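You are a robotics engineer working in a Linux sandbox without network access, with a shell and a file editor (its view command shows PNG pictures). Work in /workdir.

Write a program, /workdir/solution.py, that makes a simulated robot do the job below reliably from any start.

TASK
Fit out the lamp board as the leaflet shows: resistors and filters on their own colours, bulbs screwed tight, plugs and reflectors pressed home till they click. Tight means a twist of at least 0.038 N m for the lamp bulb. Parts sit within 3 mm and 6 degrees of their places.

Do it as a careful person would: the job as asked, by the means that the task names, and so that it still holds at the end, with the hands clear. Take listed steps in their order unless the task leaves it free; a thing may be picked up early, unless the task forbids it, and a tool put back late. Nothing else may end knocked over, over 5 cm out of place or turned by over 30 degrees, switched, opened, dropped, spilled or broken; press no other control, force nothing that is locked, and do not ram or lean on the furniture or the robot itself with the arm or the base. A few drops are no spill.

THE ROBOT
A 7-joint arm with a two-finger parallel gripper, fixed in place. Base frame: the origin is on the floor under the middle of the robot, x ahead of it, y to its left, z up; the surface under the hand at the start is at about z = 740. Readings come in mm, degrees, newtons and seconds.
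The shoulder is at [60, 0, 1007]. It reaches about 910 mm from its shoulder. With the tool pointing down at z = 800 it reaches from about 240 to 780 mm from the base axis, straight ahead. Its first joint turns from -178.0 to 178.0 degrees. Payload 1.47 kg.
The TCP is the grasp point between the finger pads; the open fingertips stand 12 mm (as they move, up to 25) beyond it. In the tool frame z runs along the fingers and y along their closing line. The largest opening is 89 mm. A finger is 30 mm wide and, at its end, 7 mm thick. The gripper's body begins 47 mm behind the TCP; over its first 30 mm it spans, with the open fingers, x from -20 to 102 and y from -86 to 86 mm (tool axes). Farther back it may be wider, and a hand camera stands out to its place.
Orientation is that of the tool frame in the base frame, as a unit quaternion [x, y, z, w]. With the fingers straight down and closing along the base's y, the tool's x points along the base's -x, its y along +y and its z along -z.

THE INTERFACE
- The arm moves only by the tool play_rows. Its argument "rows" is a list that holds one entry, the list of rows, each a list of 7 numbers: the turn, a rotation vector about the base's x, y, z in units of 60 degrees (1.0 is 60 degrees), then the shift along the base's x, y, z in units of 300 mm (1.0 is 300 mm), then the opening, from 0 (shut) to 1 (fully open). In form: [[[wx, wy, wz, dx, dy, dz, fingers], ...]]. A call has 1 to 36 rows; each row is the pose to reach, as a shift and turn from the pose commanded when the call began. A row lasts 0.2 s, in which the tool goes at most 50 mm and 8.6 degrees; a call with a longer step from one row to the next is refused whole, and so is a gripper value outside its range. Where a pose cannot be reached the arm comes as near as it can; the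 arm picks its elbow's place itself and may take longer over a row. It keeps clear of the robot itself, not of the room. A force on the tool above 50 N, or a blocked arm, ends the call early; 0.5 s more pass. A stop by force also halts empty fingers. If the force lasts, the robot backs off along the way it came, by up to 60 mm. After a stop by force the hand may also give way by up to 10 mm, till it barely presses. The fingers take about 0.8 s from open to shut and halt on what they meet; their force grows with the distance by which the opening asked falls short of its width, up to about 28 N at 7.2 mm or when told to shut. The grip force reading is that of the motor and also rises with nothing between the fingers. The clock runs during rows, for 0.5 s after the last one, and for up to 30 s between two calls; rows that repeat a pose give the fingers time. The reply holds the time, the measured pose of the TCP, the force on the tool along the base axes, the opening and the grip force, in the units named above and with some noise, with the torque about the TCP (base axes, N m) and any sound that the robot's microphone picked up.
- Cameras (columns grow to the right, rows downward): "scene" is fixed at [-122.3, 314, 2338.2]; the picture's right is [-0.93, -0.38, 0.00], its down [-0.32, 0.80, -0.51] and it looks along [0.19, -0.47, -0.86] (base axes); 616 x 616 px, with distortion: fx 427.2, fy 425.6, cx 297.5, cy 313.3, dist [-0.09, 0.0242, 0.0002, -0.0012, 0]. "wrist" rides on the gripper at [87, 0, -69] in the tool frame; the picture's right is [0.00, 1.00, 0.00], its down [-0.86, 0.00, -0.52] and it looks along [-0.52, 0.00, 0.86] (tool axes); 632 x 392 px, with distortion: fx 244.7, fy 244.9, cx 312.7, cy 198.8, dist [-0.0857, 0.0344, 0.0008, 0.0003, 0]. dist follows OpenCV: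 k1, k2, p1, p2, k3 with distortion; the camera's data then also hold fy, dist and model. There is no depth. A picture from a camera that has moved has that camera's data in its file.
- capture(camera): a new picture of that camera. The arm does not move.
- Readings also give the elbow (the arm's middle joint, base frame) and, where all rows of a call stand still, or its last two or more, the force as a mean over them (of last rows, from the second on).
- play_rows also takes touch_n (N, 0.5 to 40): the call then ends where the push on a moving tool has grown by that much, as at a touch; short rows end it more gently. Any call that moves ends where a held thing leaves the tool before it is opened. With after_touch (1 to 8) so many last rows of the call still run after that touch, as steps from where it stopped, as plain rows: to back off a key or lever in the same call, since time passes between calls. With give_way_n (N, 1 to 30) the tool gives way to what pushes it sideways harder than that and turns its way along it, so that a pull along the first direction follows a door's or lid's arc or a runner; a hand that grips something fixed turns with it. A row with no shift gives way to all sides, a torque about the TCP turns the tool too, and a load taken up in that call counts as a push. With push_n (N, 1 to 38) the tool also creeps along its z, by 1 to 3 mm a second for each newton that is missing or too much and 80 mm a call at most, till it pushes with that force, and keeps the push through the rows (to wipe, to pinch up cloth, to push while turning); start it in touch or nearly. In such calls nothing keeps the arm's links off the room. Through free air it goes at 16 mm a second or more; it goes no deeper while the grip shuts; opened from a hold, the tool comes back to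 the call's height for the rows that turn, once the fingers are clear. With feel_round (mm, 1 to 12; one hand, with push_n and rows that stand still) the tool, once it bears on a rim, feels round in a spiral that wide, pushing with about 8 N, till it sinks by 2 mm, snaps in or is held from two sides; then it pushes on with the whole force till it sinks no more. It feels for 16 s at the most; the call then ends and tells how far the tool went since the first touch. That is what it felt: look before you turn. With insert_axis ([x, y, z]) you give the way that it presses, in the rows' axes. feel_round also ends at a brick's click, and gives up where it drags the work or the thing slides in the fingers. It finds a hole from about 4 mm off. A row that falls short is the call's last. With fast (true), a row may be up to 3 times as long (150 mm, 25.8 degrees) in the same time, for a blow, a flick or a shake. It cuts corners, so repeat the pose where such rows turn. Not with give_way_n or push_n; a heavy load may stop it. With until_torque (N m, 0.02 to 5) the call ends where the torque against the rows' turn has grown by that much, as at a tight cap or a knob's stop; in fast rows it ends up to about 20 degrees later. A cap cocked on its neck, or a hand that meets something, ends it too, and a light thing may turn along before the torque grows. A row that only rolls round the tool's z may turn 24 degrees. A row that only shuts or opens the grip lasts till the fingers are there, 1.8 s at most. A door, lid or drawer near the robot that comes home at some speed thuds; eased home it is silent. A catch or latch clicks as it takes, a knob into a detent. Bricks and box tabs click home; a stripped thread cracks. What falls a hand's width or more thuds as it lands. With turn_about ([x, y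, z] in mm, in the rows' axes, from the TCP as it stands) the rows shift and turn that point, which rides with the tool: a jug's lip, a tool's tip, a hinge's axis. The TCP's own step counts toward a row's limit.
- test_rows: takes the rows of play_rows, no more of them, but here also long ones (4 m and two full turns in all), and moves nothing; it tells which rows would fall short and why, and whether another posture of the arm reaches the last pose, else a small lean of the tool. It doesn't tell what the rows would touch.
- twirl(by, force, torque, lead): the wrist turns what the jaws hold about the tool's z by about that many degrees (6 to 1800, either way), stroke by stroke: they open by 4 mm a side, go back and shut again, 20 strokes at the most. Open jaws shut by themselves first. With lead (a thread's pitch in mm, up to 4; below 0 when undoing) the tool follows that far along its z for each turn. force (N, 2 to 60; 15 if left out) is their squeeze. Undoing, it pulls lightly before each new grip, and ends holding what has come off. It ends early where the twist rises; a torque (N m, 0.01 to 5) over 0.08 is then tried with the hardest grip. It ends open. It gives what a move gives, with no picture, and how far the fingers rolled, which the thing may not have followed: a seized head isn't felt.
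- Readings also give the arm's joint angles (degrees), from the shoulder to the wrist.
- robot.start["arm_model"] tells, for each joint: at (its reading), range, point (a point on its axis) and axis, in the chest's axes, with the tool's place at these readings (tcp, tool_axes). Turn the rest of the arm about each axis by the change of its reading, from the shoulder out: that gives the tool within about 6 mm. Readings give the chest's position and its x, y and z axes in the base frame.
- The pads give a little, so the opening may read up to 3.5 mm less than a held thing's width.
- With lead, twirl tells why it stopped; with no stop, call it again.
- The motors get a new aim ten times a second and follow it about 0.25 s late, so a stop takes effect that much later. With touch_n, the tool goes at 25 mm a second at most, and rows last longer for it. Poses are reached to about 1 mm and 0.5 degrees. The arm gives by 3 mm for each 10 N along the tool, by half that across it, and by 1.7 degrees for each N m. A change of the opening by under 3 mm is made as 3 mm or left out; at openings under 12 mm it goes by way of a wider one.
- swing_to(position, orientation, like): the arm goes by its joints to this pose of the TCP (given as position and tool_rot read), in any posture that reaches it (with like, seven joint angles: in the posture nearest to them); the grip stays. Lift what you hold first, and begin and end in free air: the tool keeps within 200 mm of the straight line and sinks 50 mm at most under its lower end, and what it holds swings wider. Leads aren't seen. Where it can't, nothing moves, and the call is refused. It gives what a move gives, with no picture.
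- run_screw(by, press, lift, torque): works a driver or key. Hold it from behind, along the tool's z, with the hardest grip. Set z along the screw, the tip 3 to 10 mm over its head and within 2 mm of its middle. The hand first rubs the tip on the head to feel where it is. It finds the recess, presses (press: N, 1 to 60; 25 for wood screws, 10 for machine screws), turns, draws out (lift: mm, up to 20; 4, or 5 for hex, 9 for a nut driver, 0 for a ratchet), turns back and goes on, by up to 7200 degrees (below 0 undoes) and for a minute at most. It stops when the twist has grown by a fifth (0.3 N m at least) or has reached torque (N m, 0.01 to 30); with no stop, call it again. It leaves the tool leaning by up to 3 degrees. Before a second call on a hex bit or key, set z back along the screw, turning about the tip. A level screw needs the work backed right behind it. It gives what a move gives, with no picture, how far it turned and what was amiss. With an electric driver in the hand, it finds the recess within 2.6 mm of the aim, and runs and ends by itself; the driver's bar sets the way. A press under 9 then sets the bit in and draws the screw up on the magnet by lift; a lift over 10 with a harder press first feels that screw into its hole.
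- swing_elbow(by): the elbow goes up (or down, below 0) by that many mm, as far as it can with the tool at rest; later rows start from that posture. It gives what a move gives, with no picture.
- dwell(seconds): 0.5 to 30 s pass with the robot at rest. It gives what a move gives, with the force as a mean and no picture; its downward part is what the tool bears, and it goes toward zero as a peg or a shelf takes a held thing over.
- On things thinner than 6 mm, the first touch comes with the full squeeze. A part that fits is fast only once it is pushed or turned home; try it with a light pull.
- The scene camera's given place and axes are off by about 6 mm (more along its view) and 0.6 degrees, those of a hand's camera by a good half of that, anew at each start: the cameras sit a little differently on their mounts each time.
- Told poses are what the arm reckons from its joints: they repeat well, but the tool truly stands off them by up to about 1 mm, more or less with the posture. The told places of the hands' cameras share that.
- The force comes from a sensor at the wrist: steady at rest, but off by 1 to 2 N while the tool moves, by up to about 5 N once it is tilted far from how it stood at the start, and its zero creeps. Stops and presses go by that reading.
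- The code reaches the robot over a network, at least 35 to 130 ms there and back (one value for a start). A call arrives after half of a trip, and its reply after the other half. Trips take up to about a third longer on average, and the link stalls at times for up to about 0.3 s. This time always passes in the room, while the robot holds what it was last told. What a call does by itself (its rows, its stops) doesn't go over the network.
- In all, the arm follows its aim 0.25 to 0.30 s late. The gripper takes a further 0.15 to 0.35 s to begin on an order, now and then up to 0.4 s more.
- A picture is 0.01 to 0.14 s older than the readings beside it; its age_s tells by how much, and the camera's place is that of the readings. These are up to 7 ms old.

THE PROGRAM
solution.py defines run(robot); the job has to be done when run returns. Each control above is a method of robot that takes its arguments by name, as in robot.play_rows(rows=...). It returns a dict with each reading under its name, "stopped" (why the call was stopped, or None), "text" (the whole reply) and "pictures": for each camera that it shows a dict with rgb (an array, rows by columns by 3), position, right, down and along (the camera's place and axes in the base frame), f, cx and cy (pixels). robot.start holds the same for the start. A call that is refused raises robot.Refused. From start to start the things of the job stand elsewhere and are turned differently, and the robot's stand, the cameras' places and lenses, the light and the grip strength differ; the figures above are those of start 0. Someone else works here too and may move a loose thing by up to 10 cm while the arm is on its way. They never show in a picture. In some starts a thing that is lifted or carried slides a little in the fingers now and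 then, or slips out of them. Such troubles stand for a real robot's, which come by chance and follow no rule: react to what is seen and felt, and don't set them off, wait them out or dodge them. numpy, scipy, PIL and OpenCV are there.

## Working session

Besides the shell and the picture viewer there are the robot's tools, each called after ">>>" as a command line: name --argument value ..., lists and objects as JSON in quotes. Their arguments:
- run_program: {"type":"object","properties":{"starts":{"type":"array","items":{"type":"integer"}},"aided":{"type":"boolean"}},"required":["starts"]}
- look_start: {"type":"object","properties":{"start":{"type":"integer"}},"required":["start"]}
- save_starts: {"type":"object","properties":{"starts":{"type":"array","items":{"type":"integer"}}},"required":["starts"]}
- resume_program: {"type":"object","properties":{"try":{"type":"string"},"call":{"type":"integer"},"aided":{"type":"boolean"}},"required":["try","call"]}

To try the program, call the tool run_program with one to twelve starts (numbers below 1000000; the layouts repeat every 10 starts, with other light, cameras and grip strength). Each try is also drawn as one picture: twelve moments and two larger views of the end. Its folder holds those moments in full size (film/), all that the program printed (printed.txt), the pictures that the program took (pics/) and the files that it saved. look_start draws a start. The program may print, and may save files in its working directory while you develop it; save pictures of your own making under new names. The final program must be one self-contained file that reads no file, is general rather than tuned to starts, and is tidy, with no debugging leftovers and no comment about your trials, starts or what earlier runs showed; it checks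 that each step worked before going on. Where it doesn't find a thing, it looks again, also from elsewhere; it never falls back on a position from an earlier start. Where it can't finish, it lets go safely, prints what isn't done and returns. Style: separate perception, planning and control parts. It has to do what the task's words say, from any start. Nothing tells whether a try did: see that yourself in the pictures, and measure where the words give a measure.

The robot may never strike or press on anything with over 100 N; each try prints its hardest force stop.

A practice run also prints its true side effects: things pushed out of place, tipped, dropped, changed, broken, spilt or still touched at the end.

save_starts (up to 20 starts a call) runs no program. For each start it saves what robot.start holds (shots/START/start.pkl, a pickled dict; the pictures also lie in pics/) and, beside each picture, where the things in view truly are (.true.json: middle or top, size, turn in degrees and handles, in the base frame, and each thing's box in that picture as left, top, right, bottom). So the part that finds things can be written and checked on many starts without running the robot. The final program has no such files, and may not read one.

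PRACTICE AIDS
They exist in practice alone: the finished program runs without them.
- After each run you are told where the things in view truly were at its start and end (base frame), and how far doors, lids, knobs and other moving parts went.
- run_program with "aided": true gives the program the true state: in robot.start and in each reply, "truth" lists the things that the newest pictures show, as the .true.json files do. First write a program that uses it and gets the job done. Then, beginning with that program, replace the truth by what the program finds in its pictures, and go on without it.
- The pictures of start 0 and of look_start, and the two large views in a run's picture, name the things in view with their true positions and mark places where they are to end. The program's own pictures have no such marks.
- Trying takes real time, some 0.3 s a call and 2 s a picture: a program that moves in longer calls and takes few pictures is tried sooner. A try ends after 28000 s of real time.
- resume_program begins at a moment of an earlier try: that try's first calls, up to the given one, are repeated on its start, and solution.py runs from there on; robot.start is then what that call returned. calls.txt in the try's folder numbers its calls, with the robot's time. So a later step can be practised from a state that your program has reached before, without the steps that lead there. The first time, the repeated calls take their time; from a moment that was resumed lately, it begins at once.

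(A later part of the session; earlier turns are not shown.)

View /workdir/dev/w_a.png

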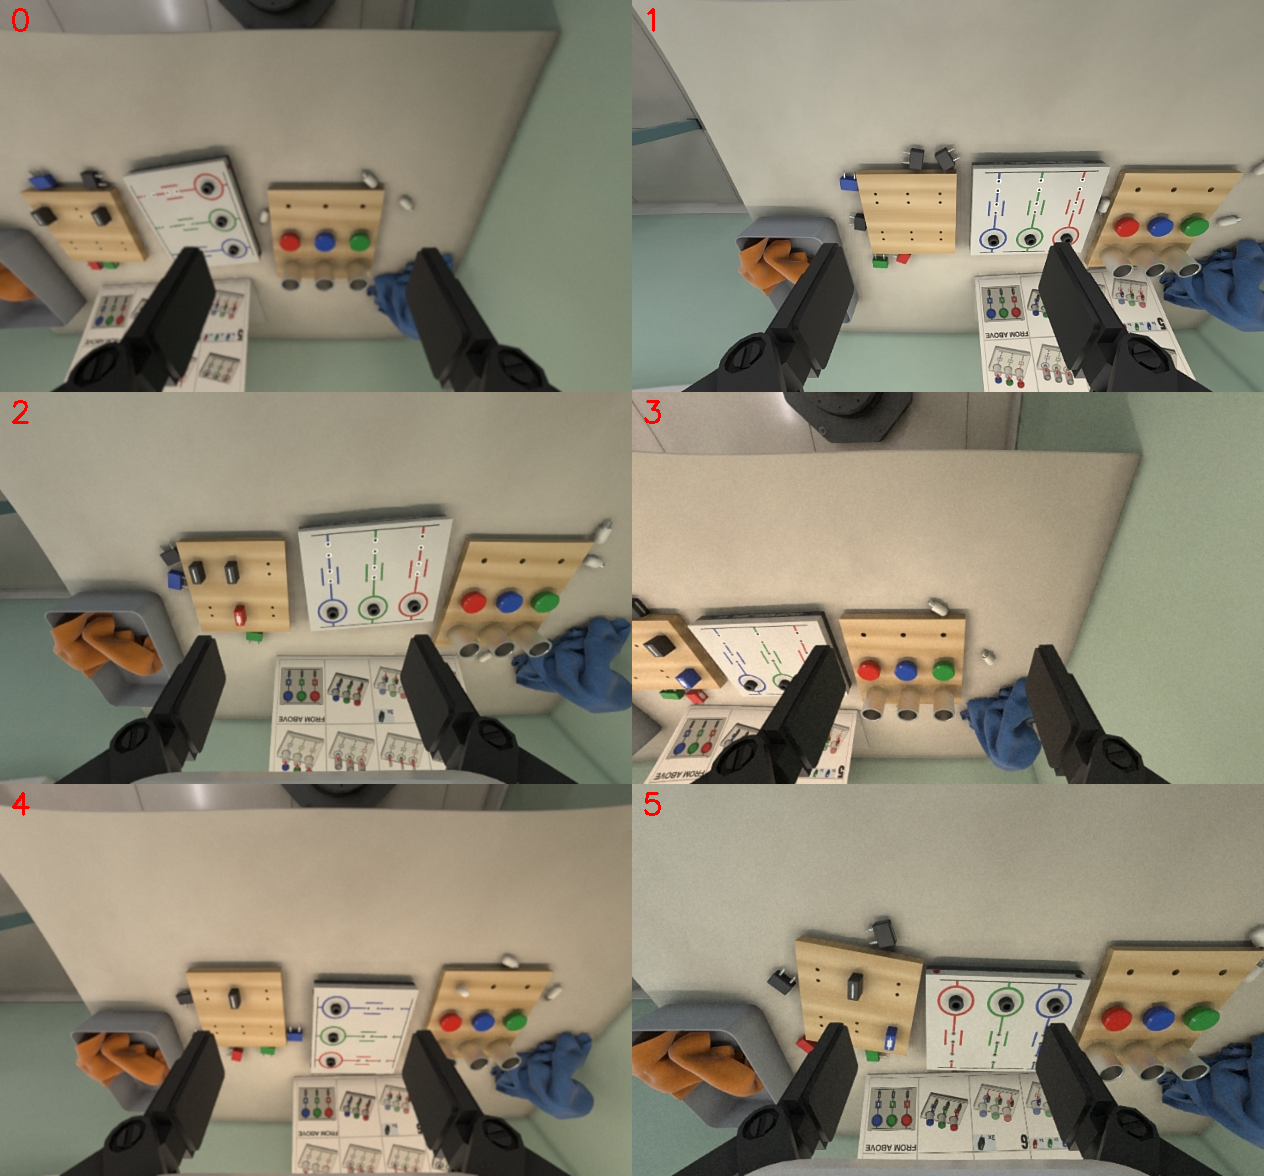

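View /workdir/dev/w_b.png

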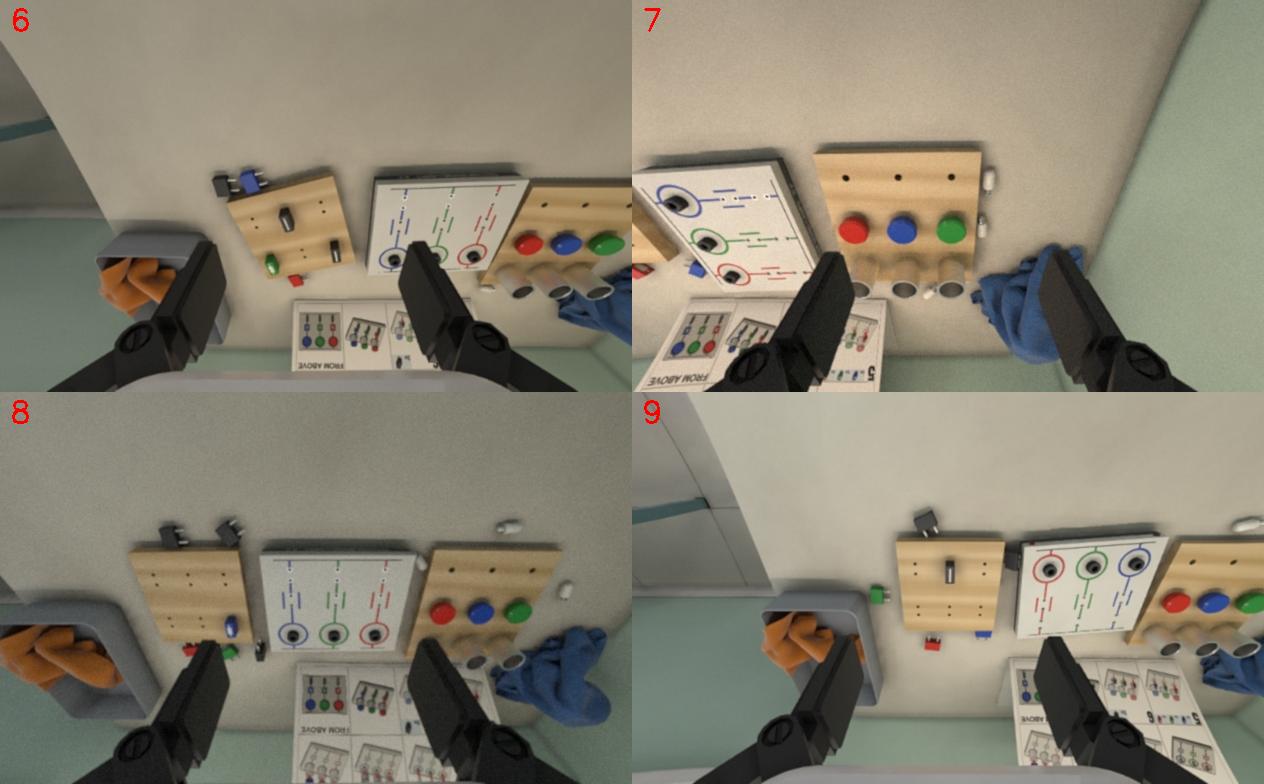

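```bash
cd /workdir; cat > dev/list_truth.py <<'E'
import json,pickle,sys
for s in map(int,sys.argv[1:]):
    d=pickle.load(open(f'shots/{s}/start.pkl','rb'))
    print('=== start',s,d['position'],d['joint angles'], d['chest position'])
    w=d['pictures']['wrist']; print('  wrist f',w['f'],w['cx'],w['cy'],w['dist'],w['rgb'].shape, w['position']-d['position'], w['along'])
    t={}
    for c in('scene','wrist'):
        for th in json.load(open(f'shots/{s}/pics/000_{c}.true.json'))['things']:
            t[(th['name'],tuple(th.get('centre',())))]=th
    for k in sorted(t):
        th=t[k]
        if 'filter' in k[0] or 'refl' in k[0]: continue
        print('   ',' '.join(f'{b}' if a in('name','centre') else f'{a}={b}' for a,b in th.items() if a not in('box','size','foot_top_z')))
E
python3 dev/list_truth.py 7 8 9 10 11 13 17; for s in $(seq 0 19); do python3 dev/list_truth.py $s | head -2; done; grep -ho '"name": "[^"]*"' shots/*/pics/*.true.json | sort | uniq -c
```

```text
=== start 7 [483.8, 225.9, 990.4] [21.0, 1.2, 7.2, 111.7, -0.2, 67.1, -151.8] [0.1, 0.1, 1006.8]
  wrist f 244.7 312.7 198.8 [-0.0857  0.0344  0.0008  0.0003  0.    ] (392, 632, 3) [-86.9   0.5  69.9] [ 5.17e-01  5.00e-04 -8.56e-01]
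    blue resistor plug [722.0, -238.0, 748.0] yaw=-129.0 tilt=90
    blue t-shirt [788.0, 386.0, 775.0] corners=[[760.0, 286.0, 746.0], [891.0, 323.0, 747.0], [827.0, 471.0, 750.0], [680.0, 454.0, 744.0]] top_z=868.0 own_corners=[[708.0, 391.0, 742.0], [784.0, 409.0, 741.0], [805.0, 288.0, 741.0], [728.0, 459.0, 743.0]] lies_open=0.17 neck=[881.0, 333.0, 742.0]
    bulb rack [625.0, 163.0, 749.0] yaw=-90.0 tilt=0
    green resistor plug [712.0, -400.0, 748.0] yaw=-94.0 tilt=90
    lamp board [639.0, -93.0, 762.0] yaw=-177.0 tilt=0
    lamp bulb [554.0, 288.0, 748.0] yaw=1.0 tilt=90
    lamp bulb [632.0, 284.0, 748.0] yaw=-174.0 tilt=90
    lamp bulb [787.0, 198.0, 748.0] yaw=143.0 tilt=90
    link plug [555.0, -347.0, 768.0] yaw=-90.0 tilt=0
    red resistor plug [729.0, -351.0, 748.0] yaw=-66.0 tilt=90
=== start 8 [453.8, -90.7, 1047.5] [-97.5, -44.3, 60.5, 116.1, 37.4, 89.7, 134.0] [-0.1, 0.0, 1007.2]
  wrist f 244.7 312.7 198.8 [-0.0857  0.0344  0.0008  0.0003  0.    ] (392, 632, 3) [-85.8  -0.1  70.1] [ 0.5166 -0.0028 -0.8562]
    blue resistor plug [645.0, -237.0, 768.0] yaw=-90.0 tilt=0
    green resistor plug [740.0, -263.0, 748.0] yaw=29.0 tilt=90
    lamp board [609.0, -52.0, 762.0] yaw=-90.0 tilt=0
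    lamp bulb [471.0, 221.0, 748.0] yaw=-84.0 tilt=90
    lamp bulb [528.0, 85.0, 748.0] yaw=135.0 tilt=90
    lamp bulb [590.0, 382.0, 748.0] yaw=19.0 tilt=90
    link plug [478.0, -216.0, 748.0] yaw=124.0 tilt=90
    link plug [485.0, -310.0, 748.0] yaw=93.0 tilt=90
    link plug [717.0, -197.0, 757.0] yaw=94.0 tilt=90
    red resistor plug [721.0, -345.0, 748.0] yaw=-169.0 tilt=90
=== start 9 [456.7, -252.8, 1071.0] [-32.5, -1.7, 0.0, 101.8, 0.0, 79.9, 147.5] [-0.0, 0.2, 1007.0]
  wrist f 244.7 312.7 198.8 [-0.0857  0.0344  0.0008  0.0003  0.    ] (392, 632, 3) [-85.7  -0.3  70.2] [ 0.5174 -0.0012 -0.8558]
    blue resistor plug [715.0, -175.0, 748.0] yaw=-6.0 tilt=90
    green resistor plug [619.0, -380.0, 748.0] yaw=33.0 tilt=90
    lamp board [599.0, 2.0, 762.0] yaw=95.0 tilt=0
    lamp bulb [477.0, 255.0, 748.0] yaw=103.0 tilt=90
    link plug [482.0, -284.0, 748.0] yaw=24.0 tilt=90
    link plug [539.0, -143.0, 754.0] yaw=94.0 tilt=43
    link plug [555.0, -247.0, 768.0] yaw=-90.0 tilt=0
    plug rack [600.0, -247.0, 751.0] yaw=-90.0 tilt=0
    red resistor plug [740.0, -282.0, 748.0] yaw=172.0 tilt=90
=== start 10 [431.3, 21.9, 1084.2] [80.1, -43.5, -51.4, 115.9, -32.6, 94.0, -144.7] [0.1, 0.1, 1007.0]
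  wrist f 244.7 312.7 198.8 [-0.0857  0.0344  0.0008  0.0003  0.    ] (392, 632, 3) [-86.9  -0.4  70. ] [ 0.5169  0.001  -0.856 ]
    blue resistor plug [482.0, -397.0, 748.0] yaw=-170.0 tilt=90
    green resistor plug [713.0, -369.0, 748.0] yaw=-104.0 tilt=90
    lamp board [573.0, -95.0, 762.0] yaw=8.0 tilt=0
    lamp bulb [487.0, 242.0, 748.0] yaw=-133.0 tilt=90
    lamp bulb [543.0, 325.0, 748.0] yaw=48.0 tilt=90
    lamp bulb [574.0, 38.0, 748.0] yaw=-24.0 tilt=90
    link plug [486.0, -290.0, 748.0] yaw=86.0 tilt=90
    link plug [555.0, -407.0, 768.0] yaw=-90.0 tilt=0
    link plug [555.0, -287.0, 768.0] yaw=-90.0 tilt=0
    red resistor plug [715.0, -409.0, 748.0] yaw=-94.0 tilt=90
=== start 11 [376.3, 49.3, 1096.3] [81.6, -51.5, -42.6, 121.1, -32.5, 99.9, -134.4] [-0.0, -0.2, 1006.9]
  wrist f 244.7 312.7 198.8 [-0.0857  0.0344  0.0008  0.0003  0.    ] (392, 632, 3) [-86.7  -0.6  70. ] [ 5.165e-01 -4.000e-04 -8.563e-01]
    blue resistor plug [523.0, -406.0, 748.0] yaw=173.0 tilt=90
    green resistor plug [730.0, -379.0, 748.0] yaw=176.0 tilt=90
    lamp board [589.0, -57.0, 762.0] yaw=-89.0 tilt=0
    lamp bulb [496.0, 366.0, 748.0] yaw=149.0 tilt=90
    lamp bulb [587.0, 94.0, 748.0] yaw=-2.0 tilt=90
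    lamp bulb [623.0, 380.0, 748.0] yaw=109.0 tilt=90
    link plug [480.0, -222.0, 748.0] yaw=120.0 tilt=90
    link plug [482.0, -285.0, 748.0] yaw=-99.0 tilt=90
    link plug [619.0, -410.0, 748.0] yaw=-103.0 tilt=90
    red resistor plug [713.0, -329.0, 748.0] yaw=-118.0 tilt=90
=== start 13 [425.2, -181.1, 1004.9] [-44.8, -13.7, 16.8, 124.3, 4.3, 69.0, 150.0] [0.1, -0.0, 1007.0]
  wrist f 244.7 312.7 198.8 [-0.0857  0.0344  0.0008  0.0003  0.    ] (392, 632, 3) [-86.4  -0.7  70.2] [ 0.515   0.0012 -0.8572]
    blue resistor plug [645.0, -187.0, 768.0] yaw=-90.0 tilt=0
    green resistor plug [722.0, -294.0, 748.0] yaw=170.0 tilt=90
    lamp board [604.0, 7.0, 762.0] yaw=-87.0 tilt=0
    lamp bulb [488.0, 324.0, 748.0] yaw=-128.0 tilt=90
    link plug [488.0, -226.0, 748.0] yaw=-87.0 tilt=90
    link plug [555.0, -187.0, 768.0] yaw=-90.0 tilt=0
    link plug [565.0, -399.0, 759.0] yaw=-85.0 tilt=180
    plug rack [600.0, -247.0, 751.0] yaw=-90.0 tilt=0
    red resistor plug [742.0, -255.0, 748.0] yaw=-84.0 tilt=90
=== start 17 [476.4, -241.5, 998.3] [-24.8, 1.1, -5.3, 110.5, 0.1, 68.4, 149.8] [-0.1, -0.1, 1006.9]
  wrist f 244.7 312.7 198.8 [-0.0857  0.0344  0.0008  0.0003  0.    ] (392, 632, 3) [-86.9  -0.6  70.1] [ 0.5177  0.     -0.8556]
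    blue resistor plug [722.0, -238.0, 748.0] yaw=-129.0 tilt=90
    green resistor plug [712.0, -400.0, 748.0] yaw=-94.0 tilt=90
    lamp board [639.0, -93.0, 762.0] yaw=-177.0 tilt=0
    lamp bulb [554.0, 288.0, 748.0] yaw=1.0 tilt=90
    lamp bulb [632.0, 284.0, 748.0] yaw=-174.0 tilt=90
    lamp bulb [787.0, 198.0, 748.0] yaw=143.0 tilt=90
    link plug [485.0, -385.0, 748.0] yaw=-96.0 tilt=90
    link plug [500.0, -457.0, 748.0] yaw=-116.0 tilt=90
    link plug [555.0, -347.0, 768.0] yaw=-90.0 tilt=0
    red resistor plug [729.0, -351.0, 748.0] yaw=-66.0 tilt=90
=== start 0 [365.9, 139.5, 1092.6] [68.6, -33.8, -31.3, 121.5, -16.8, 88.3, -137.7] [-0.1, -0.1, 1007.0]
  wrist f 244.7 312.7 198.8 [-0.0857  0.0344  0.0008  0.0003  0.    ] (392, 632, 3) [-87.6  -0.2  70.4] [ 0.517  -0.0009 -0.856 ]
=== start 1 [404.5, -225.9, 1086.5] [-42.1, -13.0, 7.6, 110.9, 1.8, 81.9, 145.2] [0.1, -0.0, 1007.0]
  wrist f 244.7 312.7 198.8 [-0.0857  0.0344  0.0008  0.0003  0.    ] (392, 632, 3) [-87.   -1.2  70.3] [ 0.5185 -0.0016 -0.8551]
=== start 2 [458.9, -63.6, 1068.6] [-94.5, -44.0, 59.2, 112.8, 36.7, 92.8, 137.9] [0.1, -0.2, 1007.0]
  wrist f 244.7 312.7 198.8 [-0.0857  0.0344  0.0008  0.0003  0.    ] (392, 632, 3) [-87.2  -0.8  70. ] [ 5.185e-01  5.000e-04 -8.550e-01]
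=== start 3 [337.1, 331.4, 1025.8] [49.1, -8.9, 0.9, 116.9, 0.2, 72.0, -129.9] [-0.2, -0.1, 1007.0]
  wrist f 244.7 312.7 198.8 [-0.0857  0.0344  0.0008  0.0003  0.    ] (392, 632, 3) [-87.2   1.1  70.3] [ 5.175e-01  8.000e-04 -8.556e-01]
=== start 4 [378.7, -99.0, 1087.3] [-91.3, -50.4, 45.2, 120.8, 33.6, 98.1, 126.7] [-0.1, 0.1, 1006.9]
  wrist f 244.7 312.7 198.8 [-0.0857  0.0344  0.0008  0.0003  0.    ] (392, 632, 3) [-87.1  -0.1  70.1] [ 0.5175  0.0013 -0.8557]
=== start 5 [456.0, -187.2, 1000.7] [-42.6, -7.5, 16.5, 119.3, 2.3, 68.0, 152.9] [0.1, 0.0, 1007.0]
  wrist f 244.7 312.7 198.8 [-0.0857  0.0344  0.0008  0.0003  0.    ] (392, 632, 3) [-87.7   0.   70.3] [ 5.166e-01 -8.000e-04 -8.562e-01]
=== start 6 [411.2, -212.5, 1022.9] [-40.1, -13.2, 8.1, 121.4, 2.0, 71.6, 147.2] [0.1, -0.0, 1007.1]
  wrist f 244.7 312.7 198.8 [-0.0857  0.0344  0.0008  0.0003  0.    ] (392, 632, 3) [-87.3   0.6  70.4] [ 0.5175  0.     -0.8556]
=== start 7 [483.8, 225.9, 990.4] [21.0, 1.2, 7.2, 111.7, -0.2, 67.1, -151.8] [0.1, 0.1, 1006.8]
  wrist f 244.7 312.7 198.8 [-0.0857  0.0344  0.0008  0.0003  0.    ] (392, 632, 3) [-86.9   0.5  69.9] [ 5.17e-01  5.00e-04 -8.56e-01]
=== start 8 [453.8, -90.7, 1047.5] [-97.5, -44.3, 60.5, 116.1, 37.4, 89.7, 134.0] [-0.1, 0.0, 1007.2]
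  wrist f 244.7 312.7 198.8 [-0.0857  0.0344  0.0008  0.0003  0.    ] (392, 632, 3) [-85.8  -0.1  70.1] [ 0.5166 -0.0028 -0.8562]
=== start 9 [456.7, -252.8, 1071.0] [-32.5, -1.7, 0.0, 101.8, 0.0, 79.9, 147.5] [-0.0, 0.2, 1007.0]
  wrist f 244.7 312.7 198.8 [-0.0857  0.0344  0.0008  0.0003  0.    ] (392, 632, 3) [-85.7  -0.3  70.2] [ 0.5174 -0.0012 -0.8558]
=== start 10 [431.3, 21.9, 1084.2] [80.1, -43.5, -51.4, 115.9, -32.6, 94.0, -144.7] [0.1, 0.1, 1007.0]
  wrist f 244.7 312.7 198.8 [-0.0857  0.0344  0.0008  0.0003  0.    ] (392, 632, 3) [-86.9  -0.4  70. ] [ 0.5169  0.001  -0.856 ]
=== start 11 [376.3, 49.3, 1096.3] [81.6, -51.5, -42.6, 121.1, -32.5, 99.9, -134.4] [-0.0, -0.2, 1006.9]
  wrist f 244.7 312.7 198.8 [-0.0857  0.0344  0.0008  0.0003  0.    ] (392, 632, 3) [-86.7  -0.6  70. ] [ 5.165e-01 -4.000e-04 -8.563e-01]
=== start 12 [377.9, -102.4, 1097.4] [-90.8, -48.7, 44.4, 119.1, 32.0, 98.5, 127.4] [-0.1, -0.2, 1007.1]
  wrist f 244.7 312.7 198.8 [-0.0857  0.0344  0.0008  0.0003  0.    ] (392, 632, 3) [-86.4  -0.8  70.5] [ 5.171e-01  4.000e-04 -8.559e-01]
=== start 13 [425.2, -181.1, 1004.9] [-44.8, -13.7, 16.8, 124.3, 4.3, 69.0, 150.0] [0.1, -0.0, 1007.0]
  wrist f 244.7 312.7 198.8 [-0.0857  0.0344  0.0008  0.0003  0.    ] (392, 632, 3) [-86.4  -0.7  70.2] [ 0.515   0.0012 -0.8572]
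=== start 14 [334.4, 141.5, 1013.1] [60.5, -37.9, -25.9, 138.9, -16.0, 76.6, -136.8] [0.1, 0.0, 1007.0]
  wrist f 244.7 312.7 198.8 [-0.0857  0.0344  0.0008  0.0003  0.    ] (392, 632, 3) [-85.7  -0.5  70.5] [ 0.5163  0.0017 -0.8565]
=== start 15 [346.9, -318.2, 1081.3] [-47.3, -9.7, -0.6, 108.6, -0.1, 81.1, 132.1] [-0.0, -0.1, 1007.0]
  wrist f 244.7 312.7 198.8 [-0.0857  0.0344  0.0008  0.0003  0.    ] (392, 632, 3) [-87.1  -0.8  70. ] [ 5.177e-01 -2.000e-04 -8.556e-01]
=== start 16 [424.2, -233.8, 1019.5] [-34.7, -8.7, 1.9, 117.7, 0.3, 71.0, 147.1] [-0.1, -0.0, 1007.1]
  wrist f 244.7 312.7 198.8 [-0.0857  0.0344  0.0008  0.0003  0.    ] (392, 632, 3) [-86.4  -0.7  70.4] [ 5.176e-01 -7.000e-04 -8.557e-01]
=== start 17 [476.4, -241.5, 998.3] [-24.8, 1.1, -5.3, 110.5, 0.1, 68.4, 149.8] [-0.1, -0.1, 1006.9]
  wrist f 244.7 312.7 198.8 [-0.0857  0.0344  0.0008  0.0003  0.    ] (392, 632, 3) [-86.9  -0.6  70.1] [ 0.5177  0.     -0.8556]
=== start 18 [466.6, -260.1, 1009.7] [-27.1, 1.1, -5.6, 108.6, 0.1, 70.3, 147.4] [0.2, -0.1, 1006.9]
  wrist f 244.7 312.7 198.8 [-0.0857  0.0344  0.0008  0.0003  0.    ] (392, 632, 3) [-87.4   0.2  70.1] [ 0.5159 -0.002  -0.8567]
=== start 19 [404.4, -349.0, 1043.2] [-49.8, 2.1, 4.5, 102.0, -0.2, 75.9, 134.8] [0.2, 0.2, 1007.0]
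  wrist f 244.7 312.7 198.8 [-0.0857  0.0344  0.0008  0.0003  0.    ] (392, 632, 3) [-86.3   0.2  70.4] [ 0.5158 -0.0017 -0.8567]
     40 "name": "blue filter"
     38 "name": "blue resistor plug"
      2 "name": "blue t-shirt"
      6 "name": "bulb rack"
     40 "name": "green filter"
     40 "name": "green resistor plug"
     40 "name": "lamp board"
    106 "name": "lamp bulb"
    116 "name": "link plug"
      8 "name": "plug rack"
     40 "name": "red filter"
     40 "name": "red resistor plug"
    120 "name": "reflector tube"
```

```bash
cd /workdir; cat > dev/base.py <<'E'
import numpy as np, pickle
from scipy.spatial.transform import Rotation as Rot
DOWN = np.array([[-1.,0,0],[0,1,0],[0,0,-1]])
def Rz(a): return Rot.from_euler('z',a,degrees=True).as_matrix()
def Ry(a): return Rot.from_euler('y',a,degrees=True).as_matrix()
def Rx(a): return Rot.from_euler('x',a,degrees=True).as_matrix()
class Arm:
    def __init__(s,robot):
        s.r=robot; s.last=robot.start; s.g=min(1,robot.start['finger_gap']/89); s.n=0
    @property
    def p(s): return np.array(s.last['position'],float)
    @property
    def R(s): return Rot.from_quat(s.last['tool_rot']).as_matrix()
    def go(s,p=None,R=None,g=None,step=45,astep=8,hold=0,**kw):
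        p=s.p if p is None else np.array(p,float); R=s.R if R is None else R
        if g is not None: s.g=g/89
        d=p-s.p; w=Rot.from_matrix(R@s.R.T).as_rotvec(degrees=True)
        n=int(max(1,np.ceil(np.linalg.norm(d)/step),np.ceil(np.linalg.norm(w)/astep)))
        rows=[[*(w*k/n/60),*(d*k/n/300),s.g] for k in range(1,n+1)]
        rows+=[rows[-1]]*hold
        s.last=s.r.play_rows(rows=[[list(map(float,r)) for r in rows]],**kw)
        return s.last
    def snap(s,name=None):
        o=s.r.capture(camera='wrist'); 
        if name: pickle.dump(o,open(name+'.pkl','wb'))
        return o
E
cat dev/base.py > solution.py; cat >> solution.py <<'E'
def run(robot):
    a=Arm(robot)
    o=a.go([480,-57,1050],DOWN); print(o['text'], list(o['pictures']))
    # leaflet
    for i,(p,R) in enumerate([([640,0,1000],Ry(-25)@DOWN),([720,70,930],Ry(-25)@DOWN),([720,-70,930],Ry(-25)@DOWN),([740,70,1030],Ry(-25)@DOWN),([740,-70,1030],Ry(-25)@DOWN),
        ([620,-57,900],Ry(31)@DOWN),([580,-57,850],Ry(31)@DOWN),([620,-57,830],DOWN),([500,-250,830],DOWN),([510,350,830],DOWN),([620,200,880],DOWN)]):
        o=a.go(p,R); print(i,o['position'],o['stopped'],o['joint angles'])
        o=a.snap(f'v{i}')
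    print(o['text'])
E
```

```text
(no output)
```

>>> run_program --starts '[1]' --aided true

```text
start 1: the program ran to its end; ended at 27 s after 23 calls; force stops 0; side effects: none; picture: runs/003_start1/film.png
truly, at the start (base frame, mm): lamp board middle [589.0, -57.0, 762.0], turned -89.0 degrees; red filter middle [620.0, 141.0, 769.0], turned -90.0 degrees; green filter middle [620.0, 285.0, 769.0], turned -90.0 degrees; blue filter middle [620.0, 213.0, 769.0], turned -90.0 degrees; link plug middle [482.0, -285.0, 748.0], turned -99.0 degrees; red resistor plug middle [713.0, -329.0, 748.0], turned -118.0 degrees; lamp bulb middle [496.0, 366.0, 748.0], turned 149.0 degrees; reflector tube middle [705.0, 285.0, 785.0], turned -90.0 degrees; link plug middle [480.0, -221.0, 748.0], turned 120.0 degrees; green resistor plug middle [730.0, -379.0, 748.0], turned 176.0 degrees; lamp bulb middle [623.0, 380.0, 748.0], turned 109.0 degrees; reflector tube middle [705.0, 213.0, 785.0], turned -90.0 degrees; link plug middle [619.0, -410.0, 748.0], turned -102.0 degrees; blue resistor plug middle [524.0, -406.0, 748.0], turned 173.0 degrees; lamp bulb middle [587.0, 94.0, 748.0], turned -2.0 degrees; reflector tube middle [705.0, 141.0, 785.0], turned -90.0 degrees
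truly, at the end (base frame, mm): lamp board middle [589.0, -57.0, 762.0], turned -89.0 degrees; red filter middle [620.0, 141.0, 769.0], turned -90.0 degrees; green filter middle [620.0, 285.0, 769.0], turned -90.0 degrees; blue filter middle [620.0, 213.0, 769.0], turned -90.0 degrees; link plug middle [482.0, -285.0, 748.0], turned -99.0 degrees; red resistor plug middle [713.0, -329.0, 748.0], turned -118.0 degrees; lamp bulb middle [496.0, 366.0, 748.0], turned 149.0 degrees; reflector tube middle [705.0, 285.0, 785.0], turned -90.0 degrees; link plug middle [480.0, -221.0, 748.0], turned 120.0 degrees; green resistor plug middle [730.0, -379.0, 748.0], turned 176.0 degrees; lamp bulb middle [623.0, 380.0, 748.0], turned 109.0 degrees; reflector tube middle [705.0, 213.0, 785.0], turned -90.0 degrees; link plug middle [619.0, -410.0, 748.0], turned -102.0 degrees; blue resistor plug middle [524.0, -406.0, 748.0], turned 173.0 degrees; lamp bulb middle [587.0, 94.0, 748.0], turned -2.0 degrees; reflector tube middle [705.0, 141.0, 785.0], turned -90.0 degrees
time: 1.6
position: [479.6, -57.3, 1049.8]
tool_rot: [0.002, 1.0, 0.0, 0.0]
contact_force: [0.1, 0.3, -0.5]
moment: [-0.05, 0.02, 0.0]
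finger_gap: 88.7
grasp_force: 0.1
joint angles: [-32.4, -11.8, 22.2, 114.9, 4.6, 76.1, 168.5]
elbow: [60.1, 23.2, 1304.2]
joints allow a turn about the tool's z of: [10.0, -350.0]
chest position: [0.1, -0.0, 1007.0]
chest axes: [[1.0, 0.0, 0.0], [0.0, 1.0, 0.0], [0.0, 0.0, 1.0]] []
0 [640.1, -0.6, 1000.1] None [-109.5, -13.0, 106.0, 115.4, 20.7, 37.3, 165.7]
1 [720.4, 70.2, 930.8] None [-129.7, -35.1, 127.9, 98.9, 39.7, 37.3, 162.0]
2 [720.4, -68.6, 928.9] None [-145.5, -33.6, 131.0, 98.6, 44.5, 38.9, 145.4]
3 [739.7, 68.6, 1030.6] None [-132.6, -33.7, 124.6, 84.0, 32.8, 52.6, 168.5]
4 [740.5, -70.6, 1029.5] None [-147.3, -32.9, 126.6, 83.7, 38.3, 54.0, 152.7]
5 [619.8, -56.1, 900.2] None [-167.8, -64.5, 129.4, 39.3, 34.3, 117.8, 160.5]
6 [579.6, -56.7, 850.4] None [-151.8, -59.9, 121.0, 69.5, 35.6, 103.6, 152.3]
7 [620.9, -56.1, 830.1] None [-134.4, -49.1, 115.1, 100.9, 49.4, 64.1, 143.7]
8 [498.9, -250.3, 829.7] None [-147.4, -42.4, 109.4, 115.8, 48.3, 58.6, 117.8]
9 [510.1, 339.5, 829.4] None [-85.9, -89.7, 80.4, 98.6, 88.3, 99.3, 175.1]
10 [618.6, 201.4, 879.1] None [-109.2, -83.2, 79.2, 87.7, 83.5, 100.9, 161.6]
taken
```

```bash
cd /workdir; ls -R runs/003_start1 | head -80; cat runs/003_start1/calls.txt | head -30; python3 - <<'E'
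import cv2,numpy as np,pickle,glob
fs=sorted(glob.glob('/workdir/runs/003_start1/**/v*.pkl',recursive=True))
print(fs)
L=lambda i: pickle.load(open([f for f in fs if f.endswith(f'/v{i}.pkl')][0],'rb'))['pictures']['wrist']['rgb'][::-1,::-1,::-1]
ims=[L(i) for i in range(11)]
cv2.imwrite('/workdir/dev/a.png',np.vstack([np.hstack(ims[1:3]),np.hstack(ims[3:5])]))
cv2.imwrite('/workdir/dev/b.png',cv2.resize(ims[0],None,fx=2,fy=2,interpolation=cv2.INTER_CUBIC))
cv2.imwrite('/workdir/dev/c.png',np.vstack([np.hstack(ims[5:7]),np.hstack(ims[7:9]),np.hstack(ims[9:11])]))
E
```

```text
runs/003_start1:
calls.txt
film
film.png
pics
printed.txt
solution.py
v0.pkl
v1.pkl
v10.pkl
v2.pkl
v3.pkl
v4.pkl
v5.pkl
v6.pkl
v7.pkl
v8.pkl
v9.pkl

runs/003_start1/film:
00_0s.png
01_0s.png
02_6s.png
03_6s.png
04_12s.png
05_12s.png
06_18s.png
07_18s.png
08_24s.png
09_24s.png
10_27s.png
11_27s.png

runs/003_start1/pics:
000_scene.json
000_scene.png
000_wrist.json
000_wrist.png
003_wrist.json
003_wrist.png
006_wrist.json
006_wrist.png
008_wrist.json
008_wrist.png
010_wrist.json
010_wrist.png
013_wrist.json
013_wrist.png
015_wrist.json
015_wrist.png
017_wrist.json
017_wrist.png
020_wrist.json
020_wrist.png
022_wrist.json
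022_wrist.png
025_wrist.json
025_wrist.png
027_wrist.json
027_wrist.png
1 1.6 s play_rows
2 4.1 s play_rows
3 4.2 s capture
4 6.2 s play_rows
5 6.2 s capture
6 8.4 s play_rows
7 8.5 s capture
8 10.7 s play_rows
9 10.7 s capture
10 12.3 s play_rows
11 12.3 s capture
12 15.1 s play_rows
13 15.2 s capture
14 16.3 s play_rows
15 16.4 s capture
16 17.8 s play_rows
17 17.9 s capture
18 19.8 s play_rows
19 19.9 s capture
20 24.2 s play_rows
21 24.3 s capture
22 26.7 s play_rows
23 26.7 s capture
['/workdir/runs/003_start1/v0.pkl', '/workdir/runs/003_start1/v1.pkl', '/workdir/runs/003_start1/v10.pkl', '/workdir/runs/003_start1/v2.pkl', '/workdir/runs/003_start1/v3.pkl', '/workdir/runs/003_start1/v4.pkl', '/workdir/runs/003_start1/v5.pkl', '/workdir/runs/003_start1/v6.pkl', '/workdir/runs/003_start1/v7.pkl', '/workdir/runs/003_start1/v8.pkl', '/workdir/runs/003_start1/v9.pkl']
```

View /workdir/dev/a.png

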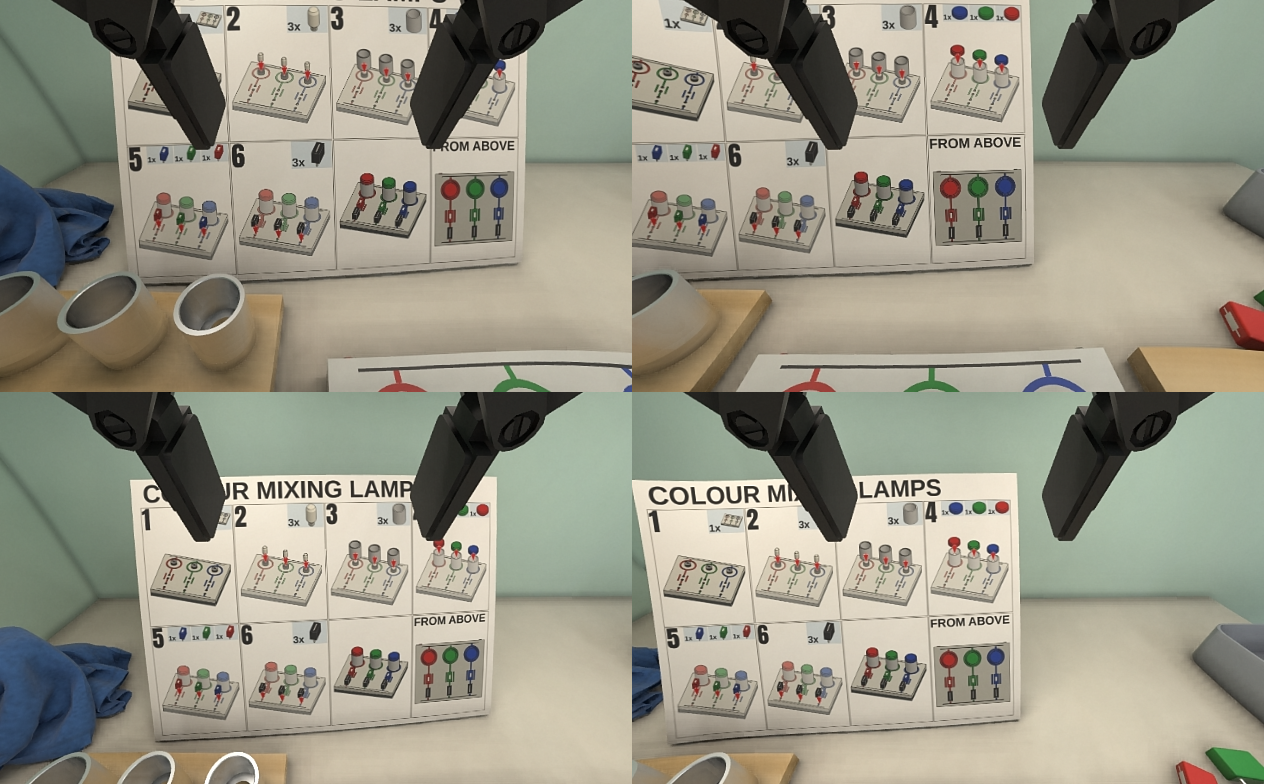

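View /workdir/dev/c.png

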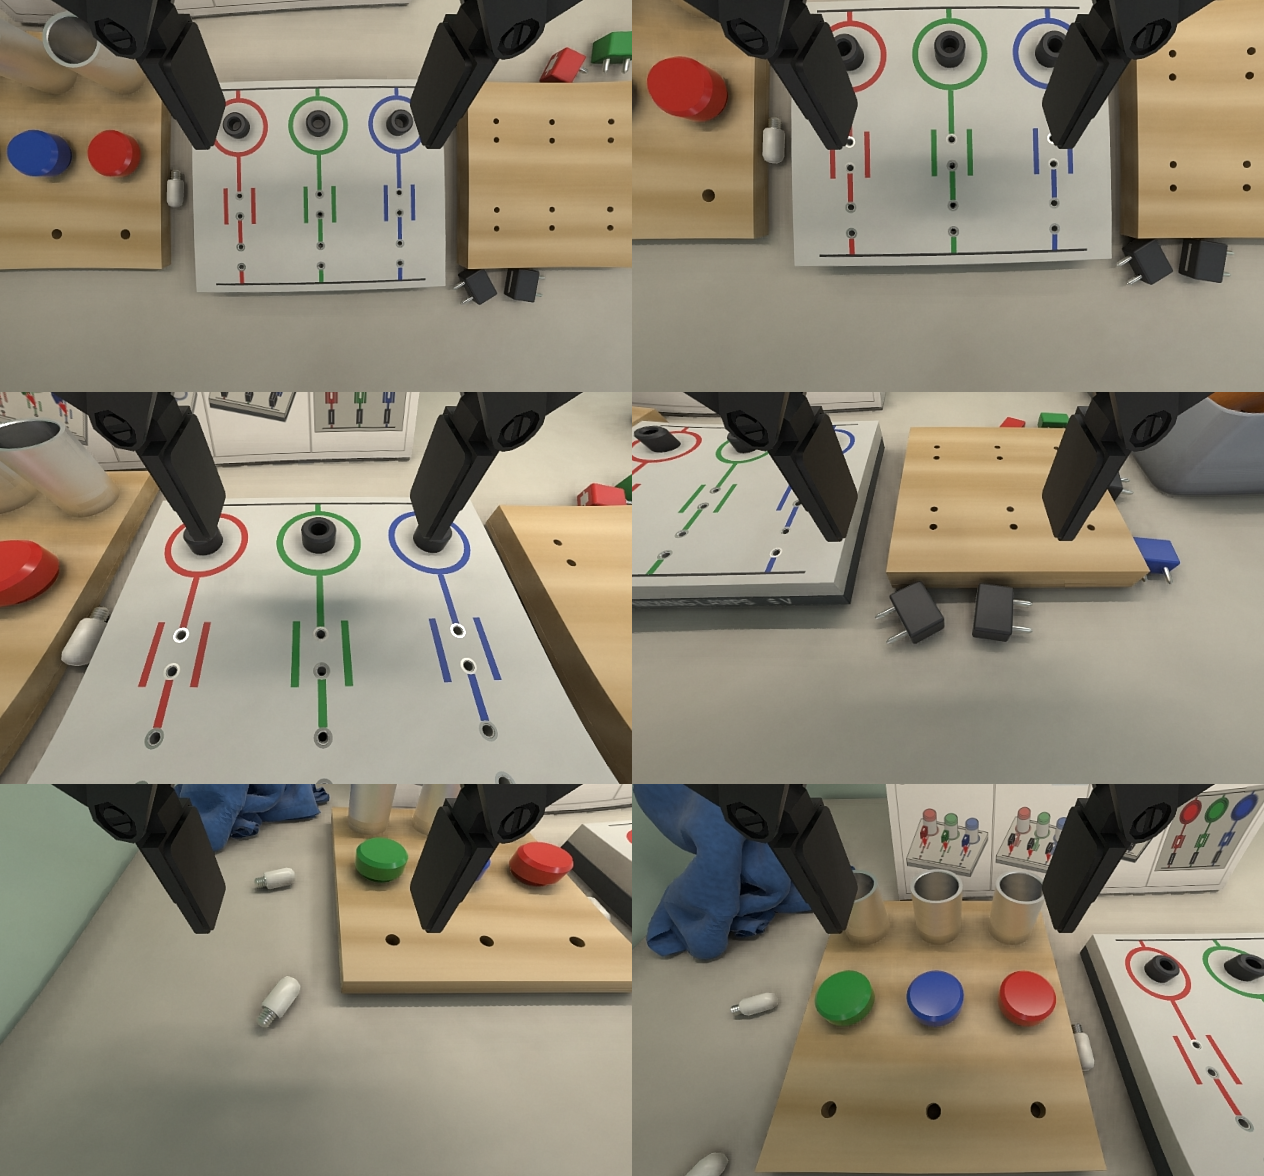

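```bash
cd /workdir; python3 - <<'E'
import cv2,numpy as np,pickle,glob
L=lambda i: pickle.load(open(f'/workdir/runs/003_start1/v{i}.pkl','rb'))['pictures']['wrist']['rgb'][::-1,::-1,::-1]
a=L(2)[0:280,0:420]
cv2.imwrite('/workdir/dev/a.png',cv2.resize(a,None,fx=3,fy=3,interpolation=cv2.INTER_CUBIC))
E
```

```text
(no output)
```

View /workdir/dev/a.png

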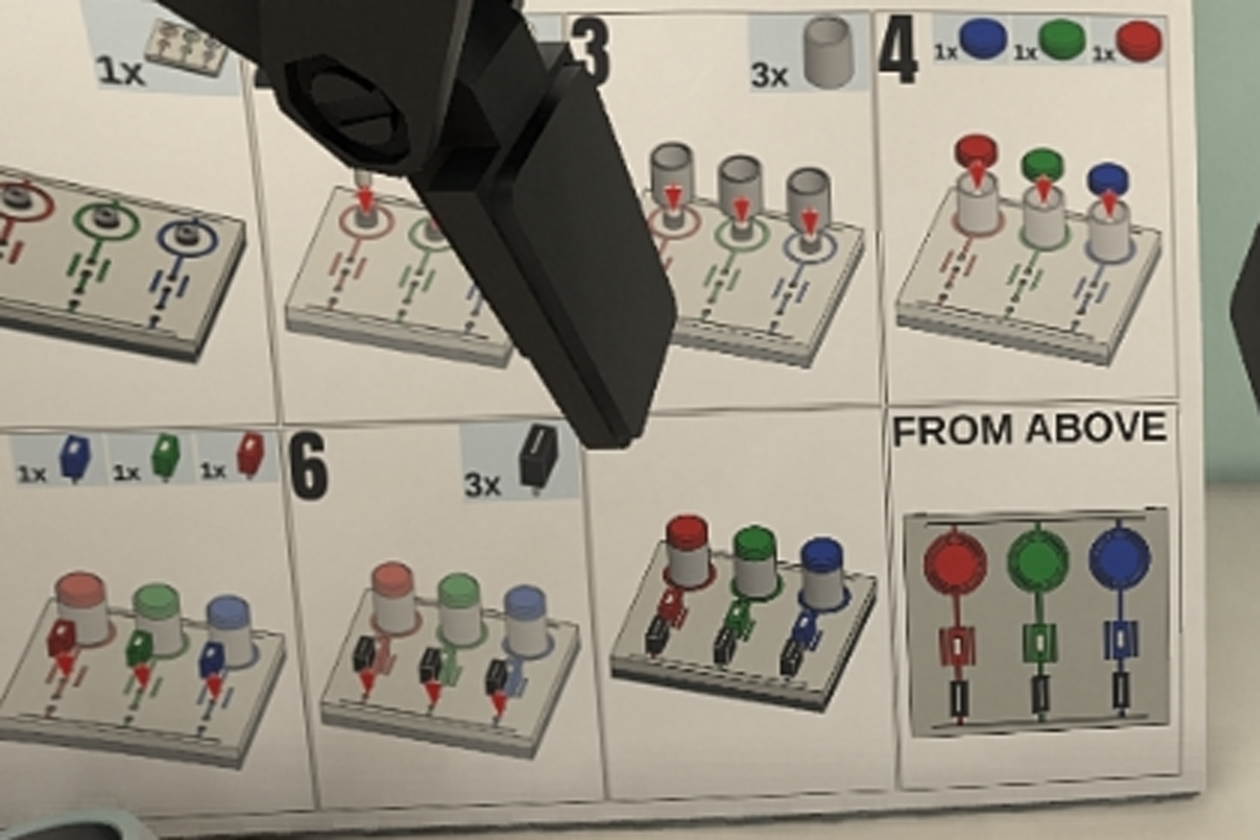

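View /workdir/runs/003_start1/film.png

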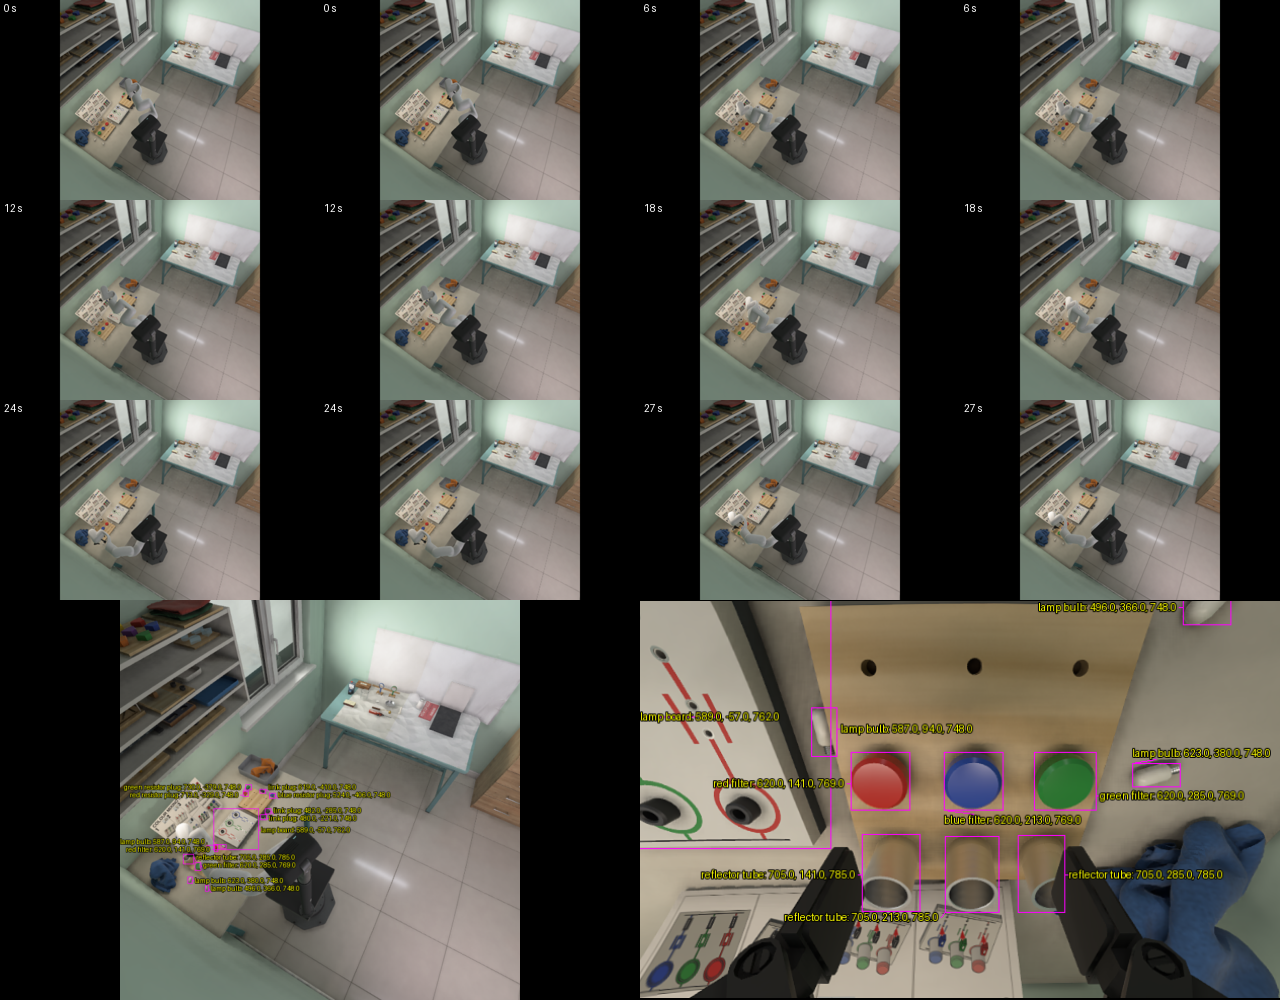

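```bash
cd /workdir; pip list 2>/dev/null | head -40; which gcc g++ cc
cat > dev/kin.py <<'E'
class Kin:
    def __init__(s,start):
        m=start['arm_model']; s.at=np.array(m['at']); s.pt=np.array(m['point'])+np.array(start['chest position']); s.ax=np.array(m['axis']); s.ax/=np.linalg.norm(s.ax,axis=1)[:,None]
        s.tcp=np.array(m['tcp'])+np.array(start['chest position']); s.R0=Rot.from_matrix(np.array(m['tool_axes']).T).as_matrix(); s.rng=np.array(m['range'])
    def fk(s,q):
        R=np.eye(3); t=np.zeros(3); P=[];A=[]
        for i in range(7):
            P.append(R@s.pt[i]+t); A.append(R@s.ax[i])
            Ri=Rot.from_rotvec(s.ax[i]*np.radians(q[i]-s.at[i])).as_matrix()
            t=t+R@(s.pt[i]-Ri@s.pt[i]); R=R@Ri
        return R@s.tcp+t,R@s.R0,np.array(P),np.array(A)
    def ik(s,p,R,q=None):
        if q is None:
            az=np.degrees(np.arctan2(p[1],p[0]-60)); q=np.array([az,20,0,100,0,80,0.])
            _,R1,_,_=s.fk(q); z=R1[:,2]
            q[6]=np.degrees(np.arctan2(np.cross(R1[:,0],R[:,0])@z,R1[:,0]@R[:,0]))
        q=np.array(q,float)
        for it in range(60):
            p1,R1,P,A=s.fk(q)
            e=np.r_[(p-p1)/300,Rot.from_matrix(R@R1.T).as_rotvec()]
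            if np.abs(e).max()<1e-4: break
            J=np.vstack([np.cross(A,p1-P).T/300,A.T]); J[:,2]=0
            d=J.T@np.linalg.solve(J@J.T+1e-3*np.eye(6),e); d*=min(1,0.4/np.abs(d).max())
            q+=np.degrees(d)
        q[6]=(q[6]+180)%360-180
        return q,np.abs(e).max()
def pose(yaw,lean=0):
    "yaw: azimuth of the camera side (tool x); lean>0: camera high"
    return Rz(yaw)@Ry(-lean)@np.diag([1.,-1,-1])
def swing(a,k,p,R):
    q,e=k.ik(np.array(p,float),R)
    a.last=a.r.swing_to(position=list(map(float,p)),orientation=Rot.from_matrix(R).as_quat().tolist(),like=q.tolist())
    return q,e
E
cat dev/base.py dev/kin.py > solution.py; cat >> solution.py <<'E'
def run(robot):
    a=Arm(robot); k=Kin(robot.start)
    np.set_printoptions(precision=1,suppress=True)
    print(swing(a,k,[450,-57,1000],pose(0))); print(a.last['text'])
    print(robot.test_rows(rows=[[[0,0,0,1.3,0,-0.6,1]]]))
    print(robot.test_rows(rows=[[[0,0,0,0.3,0,-0.6,1]]]))
    n=0
    def view(p,R):
        nonlocal n
        o=a.go(p,R,hold=1); q,e=k.ik(np.array(p,float),R); pf=k.fk(o['joint angles'])[0]
        print(n,p,o['position'],o['stopped'],o['joint angles'],q,'fk',pf-a.p,o['contact_force'],o['time'])
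        a.snap(f'v{n}'); n+=1
    c=np.array([589,-57,770.])
    for yaw in (0,60,120,160,90,30,-30,-90,-150,-120,-60):
        for lean,dist in ((0,130),(-15,210)):
            R=pose(yaw,lean); look=R@np.array([-0.52,0,0.86]); cam=c-look*(dist+80)
            view((cam-R@np.array([87,0,-69])).round(),R)
    # staging area and tilted poses
    view([400,0,900],pose(0))
    view([400,0,900],pose(90))
    view([400,50,900],pose(90,70))
    view([400,50,900],pose(45,70))
    view([450,50,900],pose(0,70))
    view([400,-50,900],pose(-45,70))
    view([400,-50,900],pose(-90,70))
    view([400,-50,900],pose(-90,0))
    view([400,-50,900],pose(0,0))
    # fingertip reach against the opening
    for g in (89,70,50,40,34,24,16,8,0):
        a.go([380,0,785],pose(0),g=g,hold=5); a.snap(f'g{g}')
        o=a.go([380,0,735],pose(0),step=2,touch_n=3)
        o2=robot.dwell(seconds=0.6)
        print(g,o['finger_gap'],o['grasp_force'],o['position'],o['contact_force'],o['stopped'],o2['position'],o2['contact_force'],o2['moment']); a.last=o2
        a.go([380,0,785],pose(0))
    print(o['text'])
E
```

```text
which: no gcc in (/usr/local/sbin:/usr/local/bin:/usr/sbin:/usr/bin:/sbin:/bin)
which: no g++ in (/usr/local/sbin:/usr/local/bin:/usr/sbin:/usr/bin:/sbin:/bin)
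which: no cc in (/usr/local/sbin:/usr/local/bin:/usr/sbin:/usr/bin:/sbin:/bin)
```

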